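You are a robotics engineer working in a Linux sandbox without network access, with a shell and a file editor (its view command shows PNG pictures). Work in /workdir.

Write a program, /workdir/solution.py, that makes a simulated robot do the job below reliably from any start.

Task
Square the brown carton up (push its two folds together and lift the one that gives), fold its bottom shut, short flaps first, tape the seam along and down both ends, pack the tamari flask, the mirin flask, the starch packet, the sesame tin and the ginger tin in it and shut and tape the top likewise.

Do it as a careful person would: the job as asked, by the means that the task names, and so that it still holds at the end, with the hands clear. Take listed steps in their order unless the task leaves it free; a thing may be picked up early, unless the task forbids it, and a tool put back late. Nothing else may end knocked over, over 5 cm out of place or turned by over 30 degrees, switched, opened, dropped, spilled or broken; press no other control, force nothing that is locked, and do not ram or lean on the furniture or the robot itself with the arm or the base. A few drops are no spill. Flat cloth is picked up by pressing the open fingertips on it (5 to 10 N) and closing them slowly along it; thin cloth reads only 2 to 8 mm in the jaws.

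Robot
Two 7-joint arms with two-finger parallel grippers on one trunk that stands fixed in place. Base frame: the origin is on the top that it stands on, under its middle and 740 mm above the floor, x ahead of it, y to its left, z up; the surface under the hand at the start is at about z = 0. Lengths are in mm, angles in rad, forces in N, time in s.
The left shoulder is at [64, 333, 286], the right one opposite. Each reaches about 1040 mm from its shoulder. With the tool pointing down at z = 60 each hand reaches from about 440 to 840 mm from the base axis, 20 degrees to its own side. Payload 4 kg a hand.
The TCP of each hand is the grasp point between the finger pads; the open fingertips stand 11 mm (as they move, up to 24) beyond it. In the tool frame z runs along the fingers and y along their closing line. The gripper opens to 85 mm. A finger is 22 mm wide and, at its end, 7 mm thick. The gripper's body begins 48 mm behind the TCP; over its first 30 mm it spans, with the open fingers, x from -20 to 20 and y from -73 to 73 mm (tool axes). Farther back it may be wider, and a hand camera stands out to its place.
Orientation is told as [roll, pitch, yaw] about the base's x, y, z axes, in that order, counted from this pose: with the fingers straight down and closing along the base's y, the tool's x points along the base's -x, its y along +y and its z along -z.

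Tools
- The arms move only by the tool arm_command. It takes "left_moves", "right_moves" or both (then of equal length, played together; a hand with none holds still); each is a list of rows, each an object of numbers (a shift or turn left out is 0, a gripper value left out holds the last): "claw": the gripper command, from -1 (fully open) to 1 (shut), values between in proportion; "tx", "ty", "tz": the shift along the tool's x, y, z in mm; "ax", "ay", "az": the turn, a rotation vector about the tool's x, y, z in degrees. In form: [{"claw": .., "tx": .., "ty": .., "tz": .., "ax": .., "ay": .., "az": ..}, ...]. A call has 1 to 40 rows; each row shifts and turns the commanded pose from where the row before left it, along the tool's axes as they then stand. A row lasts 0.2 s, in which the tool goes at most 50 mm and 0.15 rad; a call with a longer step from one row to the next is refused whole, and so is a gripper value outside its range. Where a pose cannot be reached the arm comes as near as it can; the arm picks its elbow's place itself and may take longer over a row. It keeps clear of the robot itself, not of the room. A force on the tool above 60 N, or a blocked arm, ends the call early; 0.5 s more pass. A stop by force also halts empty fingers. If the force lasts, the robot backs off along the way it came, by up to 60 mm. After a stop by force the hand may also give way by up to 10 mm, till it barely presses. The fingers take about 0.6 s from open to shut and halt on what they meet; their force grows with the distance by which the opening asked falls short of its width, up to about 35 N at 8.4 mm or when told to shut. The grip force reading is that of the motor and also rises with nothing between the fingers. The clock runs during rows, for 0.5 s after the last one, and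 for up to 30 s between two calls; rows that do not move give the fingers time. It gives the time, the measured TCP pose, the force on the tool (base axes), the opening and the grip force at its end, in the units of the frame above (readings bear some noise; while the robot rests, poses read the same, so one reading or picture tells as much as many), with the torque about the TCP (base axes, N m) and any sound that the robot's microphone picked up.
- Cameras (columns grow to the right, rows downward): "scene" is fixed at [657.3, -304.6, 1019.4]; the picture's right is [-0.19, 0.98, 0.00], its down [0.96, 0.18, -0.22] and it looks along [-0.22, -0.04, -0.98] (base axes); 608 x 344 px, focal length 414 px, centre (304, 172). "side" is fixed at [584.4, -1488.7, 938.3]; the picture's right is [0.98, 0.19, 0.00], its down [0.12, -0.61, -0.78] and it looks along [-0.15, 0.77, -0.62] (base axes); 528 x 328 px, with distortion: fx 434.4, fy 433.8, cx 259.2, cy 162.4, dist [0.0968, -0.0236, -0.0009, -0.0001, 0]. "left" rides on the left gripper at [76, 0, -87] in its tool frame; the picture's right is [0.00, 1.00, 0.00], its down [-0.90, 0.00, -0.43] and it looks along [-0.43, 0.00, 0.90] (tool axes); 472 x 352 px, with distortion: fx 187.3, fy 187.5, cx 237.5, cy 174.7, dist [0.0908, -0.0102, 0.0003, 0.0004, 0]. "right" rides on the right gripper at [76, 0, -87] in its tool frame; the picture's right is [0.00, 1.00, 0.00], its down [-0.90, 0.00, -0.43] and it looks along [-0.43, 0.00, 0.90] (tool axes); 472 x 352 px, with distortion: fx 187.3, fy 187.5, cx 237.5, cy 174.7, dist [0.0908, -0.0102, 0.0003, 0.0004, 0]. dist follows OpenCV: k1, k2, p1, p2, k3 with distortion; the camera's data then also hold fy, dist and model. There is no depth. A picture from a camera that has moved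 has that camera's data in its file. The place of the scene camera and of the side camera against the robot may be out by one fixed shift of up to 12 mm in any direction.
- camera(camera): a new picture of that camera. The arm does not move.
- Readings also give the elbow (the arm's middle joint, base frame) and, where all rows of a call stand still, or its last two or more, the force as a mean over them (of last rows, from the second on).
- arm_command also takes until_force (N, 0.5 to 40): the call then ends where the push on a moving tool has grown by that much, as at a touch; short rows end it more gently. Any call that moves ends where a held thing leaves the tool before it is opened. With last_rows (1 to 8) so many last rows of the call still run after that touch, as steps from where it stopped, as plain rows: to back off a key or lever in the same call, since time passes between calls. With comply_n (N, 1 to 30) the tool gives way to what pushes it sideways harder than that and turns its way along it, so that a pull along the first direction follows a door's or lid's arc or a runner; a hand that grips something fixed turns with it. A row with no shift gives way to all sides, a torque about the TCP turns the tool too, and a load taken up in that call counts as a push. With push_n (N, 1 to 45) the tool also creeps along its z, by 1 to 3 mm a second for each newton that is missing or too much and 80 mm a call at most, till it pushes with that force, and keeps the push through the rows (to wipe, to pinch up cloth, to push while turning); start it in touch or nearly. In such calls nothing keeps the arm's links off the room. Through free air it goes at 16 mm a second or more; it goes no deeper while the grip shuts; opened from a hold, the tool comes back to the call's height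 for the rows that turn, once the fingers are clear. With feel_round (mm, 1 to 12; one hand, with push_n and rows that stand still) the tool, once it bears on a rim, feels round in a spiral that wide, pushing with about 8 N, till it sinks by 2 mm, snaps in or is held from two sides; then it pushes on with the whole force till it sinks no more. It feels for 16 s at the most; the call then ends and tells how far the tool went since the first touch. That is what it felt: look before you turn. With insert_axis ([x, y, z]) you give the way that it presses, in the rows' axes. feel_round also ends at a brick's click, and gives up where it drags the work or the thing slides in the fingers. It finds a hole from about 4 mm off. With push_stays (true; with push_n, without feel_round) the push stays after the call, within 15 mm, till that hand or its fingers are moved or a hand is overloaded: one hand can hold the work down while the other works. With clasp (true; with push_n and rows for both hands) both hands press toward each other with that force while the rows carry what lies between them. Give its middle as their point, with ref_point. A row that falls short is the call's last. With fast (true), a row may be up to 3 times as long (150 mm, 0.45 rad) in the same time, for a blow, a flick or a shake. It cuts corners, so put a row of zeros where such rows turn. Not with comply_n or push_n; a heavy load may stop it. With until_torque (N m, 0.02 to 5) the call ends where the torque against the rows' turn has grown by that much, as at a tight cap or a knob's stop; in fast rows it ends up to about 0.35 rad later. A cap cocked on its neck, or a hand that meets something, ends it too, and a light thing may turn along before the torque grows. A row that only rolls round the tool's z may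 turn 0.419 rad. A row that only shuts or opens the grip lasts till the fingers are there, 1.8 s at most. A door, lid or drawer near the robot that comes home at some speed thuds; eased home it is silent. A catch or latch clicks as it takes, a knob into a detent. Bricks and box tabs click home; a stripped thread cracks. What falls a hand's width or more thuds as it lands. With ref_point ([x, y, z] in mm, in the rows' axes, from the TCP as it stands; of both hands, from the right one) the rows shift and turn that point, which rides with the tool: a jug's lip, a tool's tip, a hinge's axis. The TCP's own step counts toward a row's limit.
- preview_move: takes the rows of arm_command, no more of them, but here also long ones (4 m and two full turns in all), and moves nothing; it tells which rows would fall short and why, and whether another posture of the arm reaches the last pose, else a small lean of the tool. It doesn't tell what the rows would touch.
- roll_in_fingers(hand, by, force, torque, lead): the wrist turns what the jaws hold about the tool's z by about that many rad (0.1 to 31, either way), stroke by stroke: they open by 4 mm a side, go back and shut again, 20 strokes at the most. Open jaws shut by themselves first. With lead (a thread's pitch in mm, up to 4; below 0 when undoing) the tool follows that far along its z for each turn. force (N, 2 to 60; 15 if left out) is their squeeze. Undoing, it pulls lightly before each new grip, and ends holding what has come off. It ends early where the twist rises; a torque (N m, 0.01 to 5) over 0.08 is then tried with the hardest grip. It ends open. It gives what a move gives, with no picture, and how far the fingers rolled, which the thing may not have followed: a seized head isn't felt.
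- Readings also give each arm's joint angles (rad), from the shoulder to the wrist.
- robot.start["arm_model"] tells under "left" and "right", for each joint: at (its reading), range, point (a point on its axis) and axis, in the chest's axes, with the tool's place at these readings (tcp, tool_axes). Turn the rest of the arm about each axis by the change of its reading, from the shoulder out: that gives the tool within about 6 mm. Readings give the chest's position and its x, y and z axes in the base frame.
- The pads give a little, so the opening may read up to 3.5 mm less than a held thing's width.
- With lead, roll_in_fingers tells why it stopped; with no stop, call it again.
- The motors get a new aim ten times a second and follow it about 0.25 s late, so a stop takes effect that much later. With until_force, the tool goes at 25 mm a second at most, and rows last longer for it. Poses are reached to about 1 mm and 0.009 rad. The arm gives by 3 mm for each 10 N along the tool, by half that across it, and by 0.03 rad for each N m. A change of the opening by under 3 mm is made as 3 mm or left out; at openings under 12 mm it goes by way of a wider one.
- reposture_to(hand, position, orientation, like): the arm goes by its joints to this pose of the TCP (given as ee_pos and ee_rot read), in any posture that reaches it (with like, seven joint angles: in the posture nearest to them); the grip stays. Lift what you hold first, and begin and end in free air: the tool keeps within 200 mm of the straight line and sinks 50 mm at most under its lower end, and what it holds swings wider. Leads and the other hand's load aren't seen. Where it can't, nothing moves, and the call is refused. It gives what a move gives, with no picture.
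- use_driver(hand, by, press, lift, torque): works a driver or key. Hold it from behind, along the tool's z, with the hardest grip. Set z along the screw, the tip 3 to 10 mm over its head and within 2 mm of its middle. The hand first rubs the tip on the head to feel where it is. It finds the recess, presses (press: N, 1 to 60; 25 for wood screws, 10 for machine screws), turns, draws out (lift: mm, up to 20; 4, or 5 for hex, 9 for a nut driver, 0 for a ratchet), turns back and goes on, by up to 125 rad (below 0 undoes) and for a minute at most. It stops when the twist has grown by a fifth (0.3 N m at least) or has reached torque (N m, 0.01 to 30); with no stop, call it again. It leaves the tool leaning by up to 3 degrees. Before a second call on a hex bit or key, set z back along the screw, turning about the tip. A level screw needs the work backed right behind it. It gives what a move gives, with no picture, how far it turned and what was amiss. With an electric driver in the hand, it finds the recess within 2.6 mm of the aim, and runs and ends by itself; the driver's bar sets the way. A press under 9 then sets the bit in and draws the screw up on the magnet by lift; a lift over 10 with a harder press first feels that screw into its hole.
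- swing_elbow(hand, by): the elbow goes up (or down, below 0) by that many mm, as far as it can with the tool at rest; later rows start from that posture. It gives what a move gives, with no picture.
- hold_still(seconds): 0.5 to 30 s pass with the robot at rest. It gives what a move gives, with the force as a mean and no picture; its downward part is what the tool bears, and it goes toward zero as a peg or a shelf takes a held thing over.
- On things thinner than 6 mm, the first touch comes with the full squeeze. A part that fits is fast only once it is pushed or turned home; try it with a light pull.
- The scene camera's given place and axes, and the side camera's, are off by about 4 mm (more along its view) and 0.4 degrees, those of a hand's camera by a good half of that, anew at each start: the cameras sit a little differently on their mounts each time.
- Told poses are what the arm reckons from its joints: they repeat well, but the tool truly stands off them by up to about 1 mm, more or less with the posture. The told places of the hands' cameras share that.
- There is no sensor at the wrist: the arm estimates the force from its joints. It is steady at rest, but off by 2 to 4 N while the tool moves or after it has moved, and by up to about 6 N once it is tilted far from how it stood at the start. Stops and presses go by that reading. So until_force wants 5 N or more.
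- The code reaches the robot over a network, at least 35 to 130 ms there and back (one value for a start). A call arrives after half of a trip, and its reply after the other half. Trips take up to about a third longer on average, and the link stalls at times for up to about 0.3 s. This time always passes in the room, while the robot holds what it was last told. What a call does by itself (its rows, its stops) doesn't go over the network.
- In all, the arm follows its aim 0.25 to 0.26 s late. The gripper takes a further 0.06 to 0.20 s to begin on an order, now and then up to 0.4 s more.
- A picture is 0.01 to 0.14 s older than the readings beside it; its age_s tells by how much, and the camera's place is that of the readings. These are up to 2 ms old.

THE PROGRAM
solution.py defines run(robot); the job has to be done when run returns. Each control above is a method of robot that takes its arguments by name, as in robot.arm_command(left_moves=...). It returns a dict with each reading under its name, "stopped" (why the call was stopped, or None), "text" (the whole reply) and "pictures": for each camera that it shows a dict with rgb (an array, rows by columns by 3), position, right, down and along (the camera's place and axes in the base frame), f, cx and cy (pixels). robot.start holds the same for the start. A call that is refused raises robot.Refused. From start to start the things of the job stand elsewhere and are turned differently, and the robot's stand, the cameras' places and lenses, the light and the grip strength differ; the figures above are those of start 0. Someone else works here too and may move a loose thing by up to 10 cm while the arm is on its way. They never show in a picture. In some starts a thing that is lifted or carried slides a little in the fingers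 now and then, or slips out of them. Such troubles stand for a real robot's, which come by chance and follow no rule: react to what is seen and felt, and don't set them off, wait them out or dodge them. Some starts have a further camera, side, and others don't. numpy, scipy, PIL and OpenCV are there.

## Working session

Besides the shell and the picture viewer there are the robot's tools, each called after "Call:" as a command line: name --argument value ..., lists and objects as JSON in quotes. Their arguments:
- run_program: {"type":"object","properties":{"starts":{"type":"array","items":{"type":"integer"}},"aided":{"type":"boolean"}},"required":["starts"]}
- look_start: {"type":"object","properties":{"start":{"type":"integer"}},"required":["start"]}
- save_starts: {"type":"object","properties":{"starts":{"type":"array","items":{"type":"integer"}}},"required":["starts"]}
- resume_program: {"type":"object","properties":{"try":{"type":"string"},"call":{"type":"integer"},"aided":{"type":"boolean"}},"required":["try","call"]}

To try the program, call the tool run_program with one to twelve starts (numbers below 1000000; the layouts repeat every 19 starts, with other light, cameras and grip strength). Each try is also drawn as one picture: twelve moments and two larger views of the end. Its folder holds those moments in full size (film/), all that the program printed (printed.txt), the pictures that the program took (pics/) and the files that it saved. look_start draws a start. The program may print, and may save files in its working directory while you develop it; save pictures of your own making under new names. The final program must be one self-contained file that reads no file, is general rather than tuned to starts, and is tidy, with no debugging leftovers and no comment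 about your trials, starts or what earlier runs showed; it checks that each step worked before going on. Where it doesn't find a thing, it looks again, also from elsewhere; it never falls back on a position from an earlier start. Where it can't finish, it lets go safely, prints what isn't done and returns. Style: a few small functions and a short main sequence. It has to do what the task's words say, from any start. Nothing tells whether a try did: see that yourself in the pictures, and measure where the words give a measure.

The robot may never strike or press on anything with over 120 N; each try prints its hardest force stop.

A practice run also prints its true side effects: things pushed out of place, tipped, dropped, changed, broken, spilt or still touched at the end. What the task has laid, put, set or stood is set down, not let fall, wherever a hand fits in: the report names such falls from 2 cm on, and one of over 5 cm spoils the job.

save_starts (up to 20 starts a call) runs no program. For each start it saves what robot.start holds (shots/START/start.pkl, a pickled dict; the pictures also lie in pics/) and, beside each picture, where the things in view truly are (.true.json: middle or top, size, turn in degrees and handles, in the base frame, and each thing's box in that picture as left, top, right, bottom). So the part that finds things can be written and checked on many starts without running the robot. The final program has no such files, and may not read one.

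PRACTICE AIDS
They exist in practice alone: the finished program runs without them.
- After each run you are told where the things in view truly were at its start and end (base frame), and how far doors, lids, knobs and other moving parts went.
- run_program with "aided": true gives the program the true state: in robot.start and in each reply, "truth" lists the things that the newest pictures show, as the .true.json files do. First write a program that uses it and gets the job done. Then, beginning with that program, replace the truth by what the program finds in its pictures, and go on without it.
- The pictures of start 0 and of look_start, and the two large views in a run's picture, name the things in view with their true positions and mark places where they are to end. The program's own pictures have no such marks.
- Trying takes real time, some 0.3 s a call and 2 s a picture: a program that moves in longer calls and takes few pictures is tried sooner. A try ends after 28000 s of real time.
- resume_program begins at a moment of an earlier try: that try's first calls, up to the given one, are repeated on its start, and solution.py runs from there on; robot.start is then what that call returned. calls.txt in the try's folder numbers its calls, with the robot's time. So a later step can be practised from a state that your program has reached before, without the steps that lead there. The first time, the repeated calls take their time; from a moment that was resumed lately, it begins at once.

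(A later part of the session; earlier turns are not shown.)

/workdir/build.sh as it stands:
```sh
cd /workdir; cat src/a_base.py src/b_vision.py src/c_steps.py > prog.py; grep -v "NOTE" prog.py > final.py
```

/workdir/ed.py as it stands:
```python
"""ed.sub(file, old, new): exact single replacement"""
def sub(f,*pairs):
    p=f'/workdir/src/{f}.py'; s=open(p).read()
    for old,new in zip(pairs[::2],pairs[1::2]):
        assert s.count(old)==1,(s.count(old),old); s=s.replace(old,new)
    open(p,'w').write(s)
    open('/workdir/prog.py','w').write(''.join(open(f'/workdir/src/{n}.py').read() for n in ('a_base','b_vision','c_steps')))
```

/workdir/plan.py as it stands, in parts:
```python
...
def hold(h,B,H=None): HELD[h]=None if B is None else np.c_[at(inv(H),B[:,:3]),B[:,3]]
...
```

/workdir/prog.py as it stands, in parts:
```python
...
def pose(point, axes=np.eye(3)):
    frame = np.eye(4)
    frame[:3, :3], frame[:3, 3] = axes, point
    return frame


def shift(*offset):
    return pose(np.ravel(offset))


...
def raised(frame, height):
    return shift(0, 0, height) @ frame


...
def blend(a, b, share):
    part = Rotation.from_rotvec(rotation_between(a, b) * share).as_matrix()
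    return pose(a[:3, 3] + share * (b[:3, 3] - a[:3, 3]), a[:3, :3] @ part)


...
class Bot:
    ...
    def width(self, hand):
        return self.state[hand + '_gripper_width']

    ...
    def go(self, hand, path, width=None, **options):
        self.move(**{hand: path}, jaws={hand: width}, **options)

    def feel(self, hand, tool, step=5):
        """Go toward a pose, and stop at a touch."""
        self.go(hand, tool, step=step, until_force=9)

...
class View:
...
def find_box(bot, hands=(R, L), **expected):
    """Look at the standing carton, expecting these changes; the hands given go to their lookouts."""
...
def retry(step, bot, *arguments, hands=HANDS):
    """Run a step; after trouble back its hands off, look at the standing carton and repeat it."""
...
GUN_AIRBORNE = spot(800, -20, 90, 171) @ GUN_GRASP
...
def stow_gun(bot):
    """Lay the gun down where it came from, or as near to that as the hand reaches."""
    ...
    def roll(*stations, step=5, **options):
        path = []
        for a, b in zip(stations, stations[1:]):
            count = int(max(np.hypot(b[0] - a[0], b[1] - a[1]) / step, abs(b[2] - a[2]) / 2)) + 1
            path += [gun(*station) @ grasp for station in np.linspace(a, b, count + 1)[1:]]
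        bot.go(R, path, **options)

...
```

```bash
cd /workdir; sed -n 1,420p src/c_steps.py
```

```text
# ---------------------------------------------------------------- finding things, and trying again

OPENING, WORK, LANDING = spot(230, 225, 105), spot(250, 145, 120), spot(265, 160, 85)
CARTON_AREA, GUN_AREA, GOODS_AREA = shift(800, -50, 0), shift(1030, 0, 0), shift(560, -20, 0)
LOOKOUT = {L: watch([130, 340, 430], [235, 150, 90], -Z, 10),
           R: watch([430, 60, 430], [235, 150, 90], -Z, 10)}
REST = shift(-30, 270, 400) @ lean(0, 0, 90)


def toward_shoulder(tool):
    """The pose, drawn in toward the right shoulder as far as the arm's reach asks."""
    wrist = limbs(R, tool)[1]
    return shift(-unit(wrist) * max(0, np.linalg.norm(wrist) - 715)) @ tool


def survey(bot, *names):
    """Look the table over from above until the places of these things are known."""
    usual = {'carton': CARTON_AREA, 'tape gun': GUN_AREA}.get(names[0], GOODS_AREA)
    first, second = ((-110, -80), (50, 10)), ((-120, 60), (20, -130))
    rounds = [(usual, first, 250, 0), (usual, second, 340, 0)]
    rounds += [(area, first, 340, 0) for area in (GOODS_AREA, CARTON_AREA) if area is not usual]
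    rounds += [(usual, first + second, 340, .15)]
    bot.grip(R, 85)
    for area, stations, reach, doubt in rounds:
        views = []
        for x, y in stations:
            tool = watch([x, y, 470], [x / 2, y / 2 + 10, 0], Y, 12)
            bot.travel(R, toward_shoulder(area @ tool))
            views.append(bot.look(R))
        for name in names:
            frame = None if name in bot.places else locate(views, name, area, reach, 180, doubt)
            if frame is not None:
                bot.places[name] = frame
        missing = [name for name in names if name not in bot.places]
        if not missing:
            return
    raise Trouble('cannot find the ' + ', the '.join(missing))


def close_in(bot, name, hover):
    """Bring the right hand to hover(frame) until its camera finds the thing where it is expected."""
    for doubt in (0, 0, .05, .1, .1):
        if name not in bot.places:
            survey(bot, name)
        expected = bot.places.pop(name)
        bot.travel(R, hover(expected))
        seen = locate([bot.look(R)], name, expected, 110, 40, doubt)
        if seen is not None:
            bot.places[name] = seen
            if gap(seen, expected)[0] < 15:
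                if not near(hover(seen), hover(expected), 40, 15):
                    bot.travel(R, hover(seen))
                return seen
    raise Trouble(f'cannot make out the {name} from close by')


def find_box(bot, hands=(R, L), **expected):
    """Look at the standing carton, expecting these changes; the hands given go to their lookouts."""
    for rise in (0, 70):
        for hand in hands:
            bot.grip(hand, 85)
            bot.travel(hand, raised(LOOKOUT[hand], rise))
        box = locate_box([bot.look(hand) for hand in HANDS], bot.box._replace(**expected))
        if box:
            bot.box = box
            return box
    raise Trouble('cannot find the standing carton')


def back_off(bot, hands=HANDS):
    """Set down what is still carried, let go, and draw the hands up out of the way."""
    if bot.carrying == 'tape gun' and bot.width(R) > 15:
        stow_gun(bot)
    if bot.carrying and bot.width(R) > 2:
        bot.feel(R, raised(bot.goal[R], 20 - bot.goal[R][2, 3]))
    bot.carrying = None
    for hand in hands:
        tool = bot.goal[hand] = bot.tool(hand)
        if tool[2, 3] < 300:
            bot.grip(hand, min(85, bot.width(hand) + 12))
            clear = raised(backed(tool, 25), 90)
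            homeward = 70 * unit(SHOULDER[hand] + 400 * Z - clear[:3, 3])
            with suppress(Trouble):
                bot.go(hand, [backed(tool, 25), clear, shift(homeward) @ clear], step=25)


def retry(step, bot, *arguments, hands=HANDS):
    """Run a step; after trouble back its hands off, look at the standing carton and repeat it."""
    for _ in range(3):
        try:
            return step(bot, *arguments)
        except Trouble as trouble:
            print(f'Trying again: {trouble}.')
            back_off(bot, hands)
            if hands == HANDS:
                find_box(bot)
    return step(bot, *arguments)


# ---------------------------------------------------------------- squaring up
# The flat carton's frame lies under its middle, y pointing from the bottom flaps to the top flaps.

UPSIDE_DOWN, UPRIGHT = 169, 100  # heights of the standing carton's upper folds


def pinch(hinge, along=0, slope=0):
    """The tool pose that pinches a flap; the hinge's y axis runs out along the flap."""
    return hinge @ shift(along, 55, 0) @ turn(Z, slope) @ aim(0, -Y, x=X)


def lying_flap(flat, angle):
    """Hinge of the flat carton's upper long bottom flap."""
    return flat @ shift(70, -48, 11) @ turn(X, 180 - angle)


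def standing_flap(frame, side, corner, angle):
    """Hinge of a long bottom flap when the carton stands on its top flaps, opened to a corner angle."""
    middle = side * (70 * np.array([cos(corner), sin(corner), 0]) + 2 * Y) + UPSIDE_DOWN * Z
    return frame @ shift(middle) @ turn(Z, 90 - 90 * side) @ turn(X, 90 - angle)


def close_on_flap(bot, hand):
    bot.grip(hand, 0)
    check(2 < bot.width(hand) < 6, 'the flap is not between the fingers')


def raise_flap(bot):
    """Hold the flat carton down with one finger and bend a bottom flap up with the other."""
    def straddle(flat, roll, width, press, y=-25):
        """The hand rolled about its holding fingertip, which stands at y on the carton."""
        def tool(x, roll):
            hand = aim([0, -width / 2, tip(width)], -Z, x=X)
            return flat @ shift(x, y, 13 - press) @ turn(X, -roll) @ hand

        reached = (x for x in (60, 35, 10) if reaches(R, raised(tool(x, -5), 60), tool(x, 55)))
        return tool(next(reached, -10), roll)

    def hover(flat):
        return toward_shoulder(raised(straddle(flat, -5, 85, 0, -45), 150))

    bot.grip(R, 85)
    flat = close_in(bot, 'carton', hover)
    bot.go(R, straddle(flat, -5, 85, -15, -45))
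    bot.go(R, [straddle(flat, -5, 85, -3, y) for y in (-45, -25)], step=5)
    bot.go(R, straddle(flat, -5, 85, 5), step=5)
    bot.grip(R, 77)
    bot.go(R, [straddle(flat, roll, 80, 8) for roll in (0, 5, 10)])
    bot.grip(R, 62)
    bot.go(R, [straddle(flat, roll, 65, 8, -32) for roll in range(14, 57, 6)])
    check(bot.state['right_grip_force'] > 3, 'the flap slid off the finger')
    bot.go(R, straddle(flat, 55, 85, -3), 85, wait=3)
    bot.places['carton'] = flat @ shift(0, 22, 0)
    bot.go(R, [backed(bot.goal[R], 30), hover(bot.places['carton'])])
    return close_in(bot, 'carton', hover)


def take_carton(bot, flat):
    """Pinch the raised flap; gives the hand's pose against the flap's hinge."""
    def approach(angle, along, slope):
        grasp = pinch(lying_flap(flat, angle), along, slope)
        return backed(grasp, 45), grasp

    choices = [(angle, along, slope) for angle in (30, 40, 50, 62)
               for slope in (0, 15, 28) for along in (0, -40, -75)]
    choice = next((choice for choice in choices if reaches(R, *approach(*choice))), None)
    check(choice, 'the carton lies out of reach')
    before, grasp = approach(*choice)
    bot.grip(R, min(85, 144 * sin(choice[0] - 26) + 18))
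    bot.travel(R, toward_shoulder(raised(before, 70)))
    bot.go(R, before)
    bot.go(R, grasp, step=15)
    close_on_flap(bot, R)
    bot.carrying = 'carton'
    del bot.places['carton']
    return pinch(np.eye(4), *choice[1:])


def stand_carton(bot, grasp):
    """Carry the flat carton over the goods and stand it on its top flaps in front of both arms."""
    hinge = standing_flap(OPENING, -1, 2, 28)
    lying = bot.goal[R] @ inv(grasp)
    hanging = aim([*lying[:2, 3], 255], np.cross(lying[:3, 0], Z), y=Z)
    lift = [pose(blend(lying, hanging, rise)[:3, 3], blend(lying, hanging, share)[:3, :3])
            for rise, share in ((.15, .05), (.6, .4), (1, 1))]
    bot.go(R, [toward_shoulder(frame @ grasp) for frame in lift])
    for x, y, yaw in ((680, -120, -10), (490, 20, -35), (330, 150, -65)):
        bot.travel(R, spot(x, y, yaw, 255) @ turn(X, 90) @ grasp)
    bot.travel(R, raised(hinge @ grasp, 60))
    bot.go(R, hinge @ grasp, step=15)
    check(bot.width(R) > 2, 'the carton slipped out of the fingers')
    bot.grip(R, 13)
    bot.go(R, pinch(hinge), step=10, swing=4)
    close_on_flap(bot, R)


def unfold(bot):
    """Bring the two folds together until the corners are overbent, so that they stay square."""
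    def hands(stations):
        return ([pinch(standing_flap(frame, 1, corner, 3), -70) for frame, corner in stations],
                [pinch(standing_flap(frame, -1, corner, 28)) for frame, corner in stations])

    grasp = pinch(standing_flap(OPENING, 1, 2, 0), -70)
    bot.grip(L, 20)
    bot.travel(L, raised(grasp, 60))
    bot.go(L, grasp, step=15)
    close_on_flap(bot, L)
    bot.move(*hands([(OPENING, corner) for corner in np.linspace(2, 135, 20)]), step=10, wait=10)
    bot.move(*hands([(OPENING, corner) for corner in np.linspace(135, 90, 8)]), step=10)
    bot.move(*hands([(raised(blend(OPENING, WORK, share), 4 * sin(180 * share)), 90)
                     for share in np.linspace(0, 1, 6)]), step=10)
    bot.carrying = None
    bot.grip_both(20, 20)
    bot.move(backed(bot.goal[L], 70), backed(bot.goal[R], 70), step=20)


def square_up(bot):
    bot.go(L, pose([240, 220, 380], bot.goal[L][:3, :3]))
    bot.travel(L, REST)
    retry(lambda bot: stand_carton(bot, take_carton(bot, raise_flap(bot))), bot, hands=[R])
    unfold(bot)
    bot.box = Box(WORK, UPSIDE_DOWN, (0, 0, 0, -26))
    find_box(bot)


# ---------------------------------------------------------------- folding the flaps

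HOLDING = slant(302, 26, 180)  # the left hand's attitude on the shut flaps


def shove(bot, goal):
    """Slide the open carton over the table by its short flaps."""
    def hands(frame, z):
        return [touch(frame, lean(0, 0, 180 + 90 * side), [102 * side, 0, box.top + z]) for side in (1, -1)]

    box = bot.box
    if near(box.frame, goal, 15, 6):
        return
    bot.grip_both(40, 40)
    for hand, tool in zip((R, L), hands(box.frame, 100)[::-1]):
        bot.travel(hand, tool)
    bot.move(*hands(box.frame, 30), step=20)
    bot.grip_both(0, 0)
    path = [hands(blend(box.frame, goal, share), 32) for share in np.linspace(0, 1, 8)]
    bot.move(*zip(*path), step=12, wait=2)
    bot.move(*hands(goal, 30), {L: 25, R: 25}, wait=2)
    bot.move(*hands(goal, 100))
    check(near(find_box(bot, frame=goal).frame, goal, 15, 6), 'the carton did not slide into place')


def fold_short_flaps(bot):
    """Overbend both short flaps at once, so that they stay nearly shut and the carton in place."""
    def stroke(side, toward_x, toward_y):
        return [touch(box.frame, lean(toward_x * share, toward_y * share, 90 - 90 * side),
                      [side * (102 - inward), 0, box.top + z], 0 * Z)
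                for inward, z, share in ((-28, 91, 0), (-28, 48, 0), (10, 46, .3), (35, 28, .7),
                                         (50, 1, 1), (52, -37, 1), (50, 1, 1), (50, 101, 1))]

    box = bot.box
    left, right = stroke(1, 25, 0), stroke(-1, -7, -4)
    bot.grip_both(0, 0)
    bot.travel(R, right[0])
    bot.travel(L, left[0], swivel=15)
    bot.move(left[1:5], right[1:5], step=12, wait=2)
    bot.move(left[5], right[5], step=8, wait=10)
    bot.move(left[6:], right[6:], step=20)
    check(min(find_box(bot, flaps=(70, 70, *box.flaps[2:])).flaps[:2]) > 45, 'a short flap did not fold')


def on_flap(box, side, attitude, x, angle, radius, off=0):
    """Fingertips against the outside of a long flap, at a radius from its fold."""
    normal = np.array([0, side * cos(angle), sin(angle)])
    point = np.array([x, side * (72 - radius * sin(angle)), box.top - 2 + radius * cos(angle)])
    return touch(box.frame, attitude, point + (2 + off) * normal, normal)


def on_seam(box, x, y, z, width=85):
    return touch(box.frame, HOLDING, [x, y, box.top + z], width=width)


def fold_long_flaps(bot):
    """Fold the long flaps over the short ones, and leave the left hand holding both down."""
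    def on_short_flaps(z):
        return touch(box.frame, slant(90, 15), [0, -36, box.top + z], width=85)

    box = bot.box
    left, right = partial(on_flap, box, 1, HOLDING, -20), partial(on_flap, box, -1, slant(38, 33), 35)
    first, second = box.flaps[2:]
    bot.grip_both(0, 85)
    bot.travel(L, left(first, 105, 4))
    bot.go(L, left(first, 64, 12), step=20)
    if first < 30:
        bot.travel(R, on_short_flaps(100))
        bot.go(R, [on_short_flaps(23), on_short_flaps(-30)], step=20)
    sweep = [left(angle, 63 - angle / 4) for angle in np.linspace(first, 90, 16)]
    bot.go(L, [*sweep, left(90, 40, -4)], step=6, wait=2)
    if first < 30:
        bot.go(R, [on_short_flaps(18), on_short_flaps(100)], 85, step=20)
    bot.go(R, right(second, 105, 14), 0)
    sweep = [right(angle, 52 - angle / 20) for angle in np.linspace(second, 90, 12)]
    bot.go(R, [right(second, 55, 12), *sweep, right(90, 47, -4)], step=12, wait=2)
    for z in (1, -5):
        bot.go(L, on_seam(box, -55, 0, z, 65), 65, step=8, wait=2)
    bot.go(R, right(90, 27, 110))


def press_long_flaps(bot):
    """Hold down long flaps that are already more than half shut."""
    bot.travel(L, on_seam(bot.box, -20, 72, 110))
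    bot.go(L, on_seam(bot.box, -55, 0, 70))
    bot.go(L, on_seam(bot.box, -55, 0, -5), step=8, wait=2)


# ---------------------------------------------------------------- taping
# The gun's frame lies under its middle, x from the handle to the roller, z along the roll's axle.

ROLLER = np.array([142, -50.5, 29])
GUN_GRASP = shift(-55, -17, 25.5) @ turn(Y, -39) @ DOWN
GUN_AT_HAND = spot(950, -25, 90)
GUN_AIRBORNE = spot(800, -20, 90, 171) @ GUN_GRASP
TAIL = 46  # how far the tape runs down each end


def at_hand(gun):
    return reaches(R, gun @ GUN_GRASP, backed(gun @ GUN_GRASP, 60))


def slide_gun(bot, goal):
    """Press two fingertips on the roll and slide the gun over the table."""
    def on_roll(frame, z):
        attitude = slant(-90, np.clip((frame[0, 3] - 930) / 5, 15, 52))
        return touch(frame, attitude, [38, -12, 54 + z], width=70)

    def hover(frame):
        return toward_shoulder(on_roll(frame, 130))

    bot.grip(R, 85)
    gun = close_in(bot, 'tape gun', hover)
    bot.homes.setdefault('tape gun', gun)
    if near(gun, goal, 15, 10):
        return
    bot.go(R, on_roll(gun, 15), 70)
    bot.go(R, on_roll(gun, -10), step=6, wait=2)
    bot.go(R, [on_roll(blend(gun, goal, share), -10) for share in np.linspace(0, 1, 16)], step=15, wait=2)
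    bot.go(R, hover(goal), 85)
    bot.places['tape gun'] = goal
    check(near(close_in(bot, 'tape gun', hover), goal, 20, 15), 'the tape gun did not slide into place')


def fetch_gun(bot):
    """Take the gun by its handle, after sliding it nearer if it lies too far out for that."""
    def hover(frame):
        return toward_shoulder(raised(backed(frame @ GUN_GRASP, 60), 70))

    if 'tape gun' not in bot.places:
        survey(bot, 'tape gun')
    if not at_hand(bot.places['tape gun']):
        slide_gun(bot, GUN_AT_HAND)
    bot.grip(R, 85)
    gun = close_in(bot, 'tape gun', hover)
    check(at_hand(gun), 'the tape gun lies out of reach')
    bot.go(R, backed(gun @ GUN_GRASP, 60), 55)
    bot.feel(R, gun @ GUN_GRASP)
    bot.grip(R, 0)
    check(18 < bot.width(R) < 27, 'the handle of the tape gun is not between the fingers')
    bot.carrying = 'tape gun'
    bot.homes.setdefault('tape gun', bot.places.pop('tape gun'))
    bot.go(R, raised(bot.goal[R], 20), step=10)
    bot.go(R, GUN_AIRBORNE)
    gun_grasp(bot)


def gun_grasp(bot, last=None):
    """The tool's pose in the frame of the gun that it holds; the last one if the gun is not made out."""
    gun = locate_held_gun(bot.look(R), bot.tool(R) @ inv(GUN_GRASP))
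    grasp = last if gun is None else inv(gun) @ bot.tool(R)
    check(grasp is not None and bot.width(R) > 18, 'the tape gun slipped in the fingers')
    return grasp


def stow_gun(bot):
    """Lay the gun down where it came from, or as near to that as the hand reaches."""
    place = bot.homes['tape gun'] if at_hand(bot.homes['tape gun']) else GUN_AT_HAND
    bot.goal[R] = bot.tool(R)
    if bot.goal[R][0, 3] < 520:
        bot.go(R, pose([520, 40, 300], blend(bot.goal[R], GUN_AIRBORNE, .4)[:3, :3]))
    bot.go(R, GUN_AIRBORNE)
    grasp = place @ gun_grasp(bot, GUN_GRASP)
    bot.go(R, raised(grasp, 25))
    bot.feel(R, raised(grasp, -3), step=3)
    bot.carrying, bot.places['tape gun'] = None, place
    bot.grip(R, 55)
    bot.go(R, [backed(grasp, 60), toward_shoulder(raised(backed(grasp, 60), 120))])


def run_tape(bot):
    """Roll the tape up the far end, along the seam and down the near end, and cut it off."""
    def gun(x, z, slope):
        """The gun with its roller at x and z from the middle of the top, its handle raised by slope."""
        return box.frame @ shift(x, 0, box.top + z) @ turn(Y, slope) @ aim(0, -Y, x=X) @ shift(-ROLLER)

    def roll(*stations, step=5, **options):
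        path = []
        for a, b in zip(stations, stations[1:]):
            count = int(max(np.hypot(b[0] - a[0], b[1] - a[1]) / step, abs(b[2] - a[2]) / 2)) + 1
            path += [gun(*station) @ grasp for station in np.linspace(a, b, count + 1)[1:]]
        bot.go(R, path, **options)

    box, hold = bot.box, partial(on_seam, bot.box)
    ready = gun(125, 60, 80) @ GUN_GRASP
    bot.go(R, [pose([420, 120, 380], blend(bot.goal[R], ready, .7)[:3, :3]), ready])
    grasp = gun_grasp(bot)
    roll((125, 60, 80), (127, 30, 82), (127, -TAIL, 82), step=20)
    roll((127, -TAIL, 82), (102, -TAIL, 82), step=3, wait=2)
    roll((102, -TAIL, 82), (102, -6, 82), (101, 4, 82), (97, 10, 82), (86, 10, 82), (80, 5, 82), (60, 4, 80))
    bot.go(L, [hold(-55, 0, 30), hold(40, 105, 70)], 85)
    grasp = gun_grasp(bot, grasp)
    roll((60, 4, 80), (-15, -1, 55))
    grasp = gun_grasp(bot, grasp)
    roll((-15, -1, 55), (-90, -4, 30.5))
```

```bash
cd /workdir; sed -n 420,660p src/c_steps.py
```

```text
    roll((-15, -1, 55), (-90, -4, 30.5))
    bot.go(L, [hold(45, 0, 30), hold(45, 0, -7)], step=15)
    roll((-90, -4, 30.5), (-132, -3, 30), (-132, -14, 30), (-122, -14, 30), step=4)
    press = dict(push_n=7, insert_axis=(box.frame[:3, 0] @ bot.goal[R][:3, :3]).tolist())
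    bot.go(R, bot.goal[R], wait=7, **press)
    bot.go(R, raised(bot.goal[R], 14 - TAIL), step=4, **press)
    x, _, z = at(inv(box.frame) @ bot.goal[R] @ inv(grasp), ROLLER) - box.top * Z
    roll((x, z, 30), (x, z, 54))
    roll((x, z, 54), (x - 40, z, 54), (-170, 60, 50), step=20)
    bot.go(L, hold(45, 40, 150), 85)


def seal(bot):
    """Fold the upper flaps, short ones first, and tape the seam."""
    if max(bot.box.flaps) < 15:
        shove(bot, WORK)
    if min(bot.box.flaps[:2]) < 45:
        fold_short_flaps(bot)
    (fold_long_flaps if min(bot.box.flaps[2:]) < 45 else press_long_flaps)(bot)
    check(min(find_box(bot, [R], flaps=(90,) * 4).flaps[2:]) > 75, 'a long flap is not shut')
    retry(fetch_gun, bot, hands=[R])
    run_tape(bot)
    stow_gun(bot)
    box = find_box(bot, bare=48)
    bot.travel(R, box.frame @ watch([-205, -80, box.top + 130], [-100, 0, box.top - 30], -Z, 15))
    check(min(box.flaps[2:]) > 80 and is_taped([bot.look(hand) for hand in HANDS], box),
          'the tape does not hold the seam')


def return_gun(bot):
    retry(slide_gun, bot, bot.homes['tape gun'], hands=[R])


# ---------------------------------------------------------------- turning over and packing

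Good = namedtuple('Good', 'size slot attitude sidestep')
GOODS = {'tamari flask': Good((108, 33, 33), (72, -8, 8), lean(-25, 0, 90), 0),
         'mirin flask': Good((108, 33, 33), (34, -8, 8), lean(0, 0, 90), 12),
         'starch packet': Good((75, 45, 36), (-63, -8, 8), lean(25, 0, 90), 0),
         'sesame tin': Good((45, 45, 38), (-16, 33, 4), lean(0, -20, 0), 0),
         'ginger tin': Good((43, 43, 40), (-16, -33, 4), lean(0, 20, 0), 0)}
BACK_OF_TABLE = shift(800, 190, 0) @ turn(X, -27) @ shift(0, 50, 0), (720, 100, 300)


def turn_over(bot):
    """Clasp the carton between the left fingertips and the open right hand, and roll it over them."""
    def hands(middle, left_lean, right_lean, roll, off):
        edge = np.sign(90 - right_lean) * 10 * (1 - sin(right_lean))
        return (touch(middle, lean(-20, left_lean, 90), [0, 74 + off, -10 * sin(left_lean)], Y),
                touch(middle @ turn(Y, roll), lean(0, -right_lean, 90), [0, -74 - off, edge], -Y, 60))

    def follow(*stations, off=-4, **options):
        path = [stations[0]]
        for a, b in zip(stations, stations[1:]):
            change = np.subtract(b[1:], a[1:])
            count = int(max(gap(a[0], b[0])[0] / 25, *np.abs(change) / 5)) + 1
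            path += [(blend(a[0], b[0], share), *a[1:] + share * change)
                     for share in np.linspace(0, 1, count + 1)[1:]]
        bot.move(*zip(*[hands(*station, off) for station in path]), **options)

    start, aloft, end = raised(bot.box.frame, 89), spot(295, 110, 68, 205), raised(LANDING, 80)
    bot.grip_both(0, 60)
    for hand, tool, height in zip(HANDS, hands(start, 20, 17, 0, 15), (110, 150)):
        bot.travel(hand, raised(tool, height))
    follow((start, 20, 17, 0), off=15)
    follow((start, 20, 17, 0), step=4, wait=2)
    follow((start, 20, 17, 0), (raised(start, 60), 20, 17, 0),
           (blend(raised(start, 110), aloft, .7), 22, 30, 0), (aloft, 34, 65, 25))
    follow((aloft, 34, 65, 25), (aloft, 34, 90, 90), (aloft, 34, 115, 155))
    follow((aloft, 34, 115, 155), (blend(aloft, end, .3), 26, 140, 180), (raised(end, 15), 20, 155, 180))
    follow((end, 20, 155, 180), step=4, wait=1)
    follow((end, 20, 155, 180), off=20, step=10)
    follow((raised(end, 130), 20, 155, 180), off=20)
    bot.box = Box(LANDING, UPRIGHT, (0, 0, 0, 0))
    find_box(bot)


def bend_long_flaps(bot, path, outcome):
    """Lead the fingertips along mirrored paths of points and normals, to leave the flaps at an angle."""
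    def stroke(side):
        attitude, mirror = lean(-12 * (side > 0), 11 * side, 90 + 90 * side), np.array([1, side, 1])
        return [touch(bot.box.frame, attitude, point * mirror, normal * mirror) for point, normal in path]

    left, right = stroke(1), stroke(-1)
    bot.grip_both(0, 0)
    bot.travel(R, right[0])
    bot.travel(L, left[0])
    bot.move(left[1:-2], right[1:-2], step=12, wait=5)
    bot.move(left[-2:], right[-2:], step=20)
    box = find_box(bot, flaps=(*bot.box.flaps[:2], outcome, outcome))
    check(max(abs(flap - outcome) for flap in box.flaps[2:]) < 18, 'a long flap did not bend')


def splay(bot):
    """Bend the long flaps outward, out of the packing hand's way."""
    def inside(angle, radius=52, off=2):
        normal = np.array([0, -cos(angle), sin(angle)])
        return [0, 72 + radius * sin(angle), 98 + radius * cos(angle)] + off * normal, normal

    sweep = map(inside, [*range(0, 106, 7), 105, 105, 105, *range(91, 34, -14)])
    bend_long_flaps(bot, [inside(0, 110, 8), inside(0, 52, 8), *sweep, inside(35, 130)], -52)


def unsplay(bot):
    """Stand the long flaps up again."""
    def outside(angle, off=0, up=0):
        return np.array([0, 74 + 72 * sin(angle) + off, 80 + 72 * cos(angle) + up]), Y

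    sweep = map(outside, np.linspace(62, 0, 10))
    path = [outside(62, 14, 90), outside(62, 14), *sweep, outside(0, 15), outside(0, 15, 60)]
    bend_long_flaps(bot, path, -16)


def choose_grasp(name, frame, blocks):
    """The most upright grasp across a good that the arm reaches and that keeps clear of the blocks."""
    def drawback(choice):
        pitch, tool = choice
        room = clearance(R, tool, width + 20, blocks)
        return abs(pitch) / 8 + max(0, 10 - room) / 3 + abs(posture(R, tool)[6]) / 10

    length, width, height = GOODS[name].size
    choices = [(pitch, backed(frame @ spot(0, 0, yaw, height - 18) @ turn(Y, pitch) @ DOWN, tip(width)))
               for yaw in range(0, 360, 180 if length > width else 30) for pitch in range(-32, 33, 8)]
    choices = [(pitch, tool) for pitch, tool in choices
               if reaches(R, tool, backed(tool, 50), raised(tool, 110))]
    check(choices, f'the {name} lies out of reach')
    return min(choices, key=drawback)[1]


def pick(bot, name):
    """Lift a good; gives the frame in which it lay and the tool's pose in that frame."""
    blocks = [(bot.places[other], GOODS[other].size) for other in GOODS
              if other != name and other in bot.places]
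    blocks += [(bot.box.frame, (218, 282, 150)), BACK_OF_TABLE]
    width = GOODS[name].size[1]
    bot.grip(R, 85)
    frame = close_in(bot, name, lambda frame: raised(choose_grasp(name, frame, blocks), 110))
    grasp = choose_grasp(name, frame, blocks)
    bot.go(R, backed(grasp, 50), width + 20)
    bot.feel(R, grasp)
    check(near(bot.goal[R], grasp, 6, 5), f'the fingers met something on the way to the {name}')
    bot.grip(R, 0)
    check(abs(bot.width(R) - width) < 6, f'the {name} is not between the fingers')
    bot.carrying = name
    del bot.places[name]
    bot.go(R, raised(grasp, 80))
    bot.travel(R, raised(grasp, 210))
    return frame, inv(frame) @ grasp


def set_down(bot, name, tool):
    width = GOODS[name].size[1]
    bot.feel(R, raised(tool, -1), step=4)
    check(bot.width(R) > width - 6, f'the {name} slipped out of the fingers')
    bot.carrying = None
    bot.grip(R, width + 7)
    bot.go(R, backed(bot.goal[R], 30), step=8)
    bot.go(R, backed(bot.goal[R], 170))


def put(bot, name, origin, grasp):
    """Lower the good onto its slot, the hand leaning away from the nearest wall."""
    def tool(aside=0):
        block = np.multiply(size, np.argwhere(np.ones((2, 2, 2))) - [.5, .5, 0])
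        corners = at(attitude @ inv(grasp), block)
        foot = *corners[:, :2].mean(axis=0), corners[:, 2].min()
        return bot.box.frame @ shift(np.subtract(slot, foot) - aside * X) @ attitude

    size, slot, attitude, sidestep = GOODS[name]
    bot.travel(R, backed(tool(sidestep), 215))
    views = [bot.look(hand) for hand in HANDS]
    bot.box = bot.box._replace(frame=(locate_box(views, bot.box) or bot.box).frame)
    slide = slide_in_jaws(views[1], name, bot.tool(R), grasp)
    grasp = grasp @ shift(-slide, 0, 0)
    if abs(slide) > 21:
        bot.travel(R, raised(origin @ grasp, 210))
        bot.go(R, raised(origin @ grasp, 50))
        set_down(bot, name, origin @ grasp)
        bot.places[name] = origin
        raise Trouble(f'the {name} slid in the fingers')
    bot.go(R, [backed(tool(sidestep), 200), backed(tool(sidestep), 50)], step=25)
    if sidestep:
        bot.feel(R, backed(tool(sidestep), 4))
    set_down(bot, name, tool())


def is_packed(bot, name, doubt=0):
    bot.travel(R, bot.box.frame @ watch([0, 10, 330], [0, 0, 0], Y, 10))
    return locate([bot.look(R)], name, raised(bot.box.frame, 8), 80, 180, doubt) is not None


def pack_good(bot, name):
    """Pack a good, unless it was lost from sight and turns out to lie in the carton."""
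    bot.travel(L, REST)
    if name in bot.places or not is_packed(bot, name):
        put(bot, name, *pick(bot, name))
        check(is_packed(bot, name, .12), f'the {name} is not in the carton')


def pack(bot):
    survey(bot, *GOODS)
    nearest = min(bot.places[name][0, 3] for name in GOODS)
    retry(shove, bot, spot(np.clip(nearest - 210, 185, 265), 175, 85))
    retry(splay, bot)
    for name in GOODS:
        retry(pack_good, bot, name)
    find_box(bot)
    retry(unsplay, bot)


# ---------------------------------------------------------------- the job

STAGES = (('squaring the carton up', square_up),
          ('shutting and taping its bottom', partial(retry, seal)),
          ('turning it over', turn_over),
          ('packing it', pack),
          ('shutting and taping its top', partial(retry, seal)),
          ('putting the tape gun back', return_gun))


def run(robot):
    bot = Bot(robot)
    for index, (_, stage) in enumerate(STAGES):
        try:
            stage(bot)
        except Trouble as trouble:
            print(f'Stopped: {trouble}. Not done:', ', '.join(name for name, _ in STAGES[index:]) + '.')
            with suppress(Trouble):
                back_off(bot)
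            return
    print('The carton is packed and taped shut.')
```

```bash
cd /workdir; cat > /tmp/e.py <<'EOF'
from ed import sub
sub('c_steps',
"""    roll((-90, -4, 30.5), (-132, -3, 30), (-132, -14, 30), (-122, -14, 30), step=4)
""",
"""    roll((-90, -4, 30.5), (-132, -3, 30), step=4)
    box = box._replace(frame=box.frame @ shift(0, 6, 0))  # pressing turns the gun aside in the jaws
    roll((-132, -3, 30), (-132, -14, 30), (-122, -14, 30), step=4)
""",
"""    bot.go(L, hold(45, 40, 150), 85)
""",
"""    bot.box = bot.box._replace(bare=48)
    bot.go(L, hold(45, 40, 150), 85)
""",
"""    stow_gun(bot)
    box = find_box(bot, bare=48)
""",
"""    retry(stow_gun, bot, hands=[R])
    box = find_box(bot)
""",
"min(box.flaps[2:]) > 80 and","min(box.flaps[2:]) > 65 and",
'''reaches."""
    place = bot.homes''',
'''reaches."""
    if bot.carrying != 'tape gun':
        return
    place = bot.homes''',
"""    if bot.carrying == 'tape gun' and bot.width(R) > 15:
        stow_gun(bot)
    if bot.carrying and bot.width(R) > 2:
        bot.feel(R, raised(bot.goal[R], 20 - bot.goal[R][2, 3]))
""",
"""    with suppress(Trouble):
        if bot.width(R) > 15:
            stow_gun(bot)
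    with suppress(Trouble):
        if bot.carrying and bot.width(R) > 2:
            bot.feel(R, raised(bot.goal[R], 20 - bot.goal[R][2, 3]))
""",
"""    if bot.goal[R][0, 3] < 520:
        bot.go(R, pose([520, 40, 300], blend(bot.goal[R], GUN_AIRBORNE, .4)[:3, :3]))
""",
"""    if bot.goal[R][0, 3] < 520:
        bot.go(R, pose([520, 40, 300], blend(bot.goal[R], GUN_AIRBORNE, .4)[:3, :3]))
""")
EOF
python /tmp/e.py 2>&1 || (cp /tmp/e.py e_tmp.py; python e_tmp.py; rm e_tmp.py); sh build.sh; grep -n "bare" prog.py; grep -n "TROUBLE\|held thing" runs/081_start230/log.txt runs/081_start237/log.txt | cut -c1-220
```

```text
527:# from upright and are listed for the sides +x, -x, +y and -y; bare is a flap's length without tape.
529:Box = namedtuple('Box', 'frame top flaps bare', defaults=[72])
566:        return sighted([panel(top, side, flaps[side] + change, expected.bare) for change in changes], others)
1035:    bot.box = bot.box._replace(bare=48)
runs/081_start230/log.txt:370:TROUBLE seal:1045 the tape does not hold the seam
runs/081_start230/log.txt:410:#419 1058s stow_gun:987 R[817. -75. 196.] e0 F[ 2.3 -0.4  2.9] w0.0 heard: thud stopped in row 8 (right hand): the held thing left the tool; the commanded pose is now the measured one
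runs/081_start230/log.txt:411:TROUBLE stow_gun:987 stopped in row 8 (right hand): the held thing left the tool; the commanded pose is now the measured one
runs/081_start230/log.txt:475:#488 1220s slide_gun:944 R[1111.   82.   73.] e0 F[ 0.8 -0.6  2. ] w70.6 stopped in row 18 (right hand): the held thing left the tool; the commanded pose is now the measured one
runs/081_start237/log.txt:108:#112 273s stow_gun:989 R[933. -98.  88.] e0 F[-1.1  0.6  0.2] w0.0 stopped in row 4 (right hand): the held thing left the tool; the commanded pose is now the measured one
runs/081_start237/log.txt:109:TROUBLE stow_gun:989 stopped in row 4 (right hand): the held thing left the tool; the commanded pose is now the measured one
runs/081_start237/log.txt:122:TROUBLE seal:1039 a long flap is not shut
runs/081_start237/log.txt:135:TROUBLE seal:1039 a long flap is not shut
runs/081_start237/log.txt:148:TROUBLE seal:1039 a long flap is not shut
```

```bash
cd /workdir; sh build.sh; cp final.py solution.py; python -c "import solution; print('ok')"; awk 'length>115 {print FILENAME": "FNR": "length}' solution.py
```

```text
ok
solution.py: 340: 119
solution.py: 394: 133
solution.py: 483: 123
solution.py: 533: 121
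```

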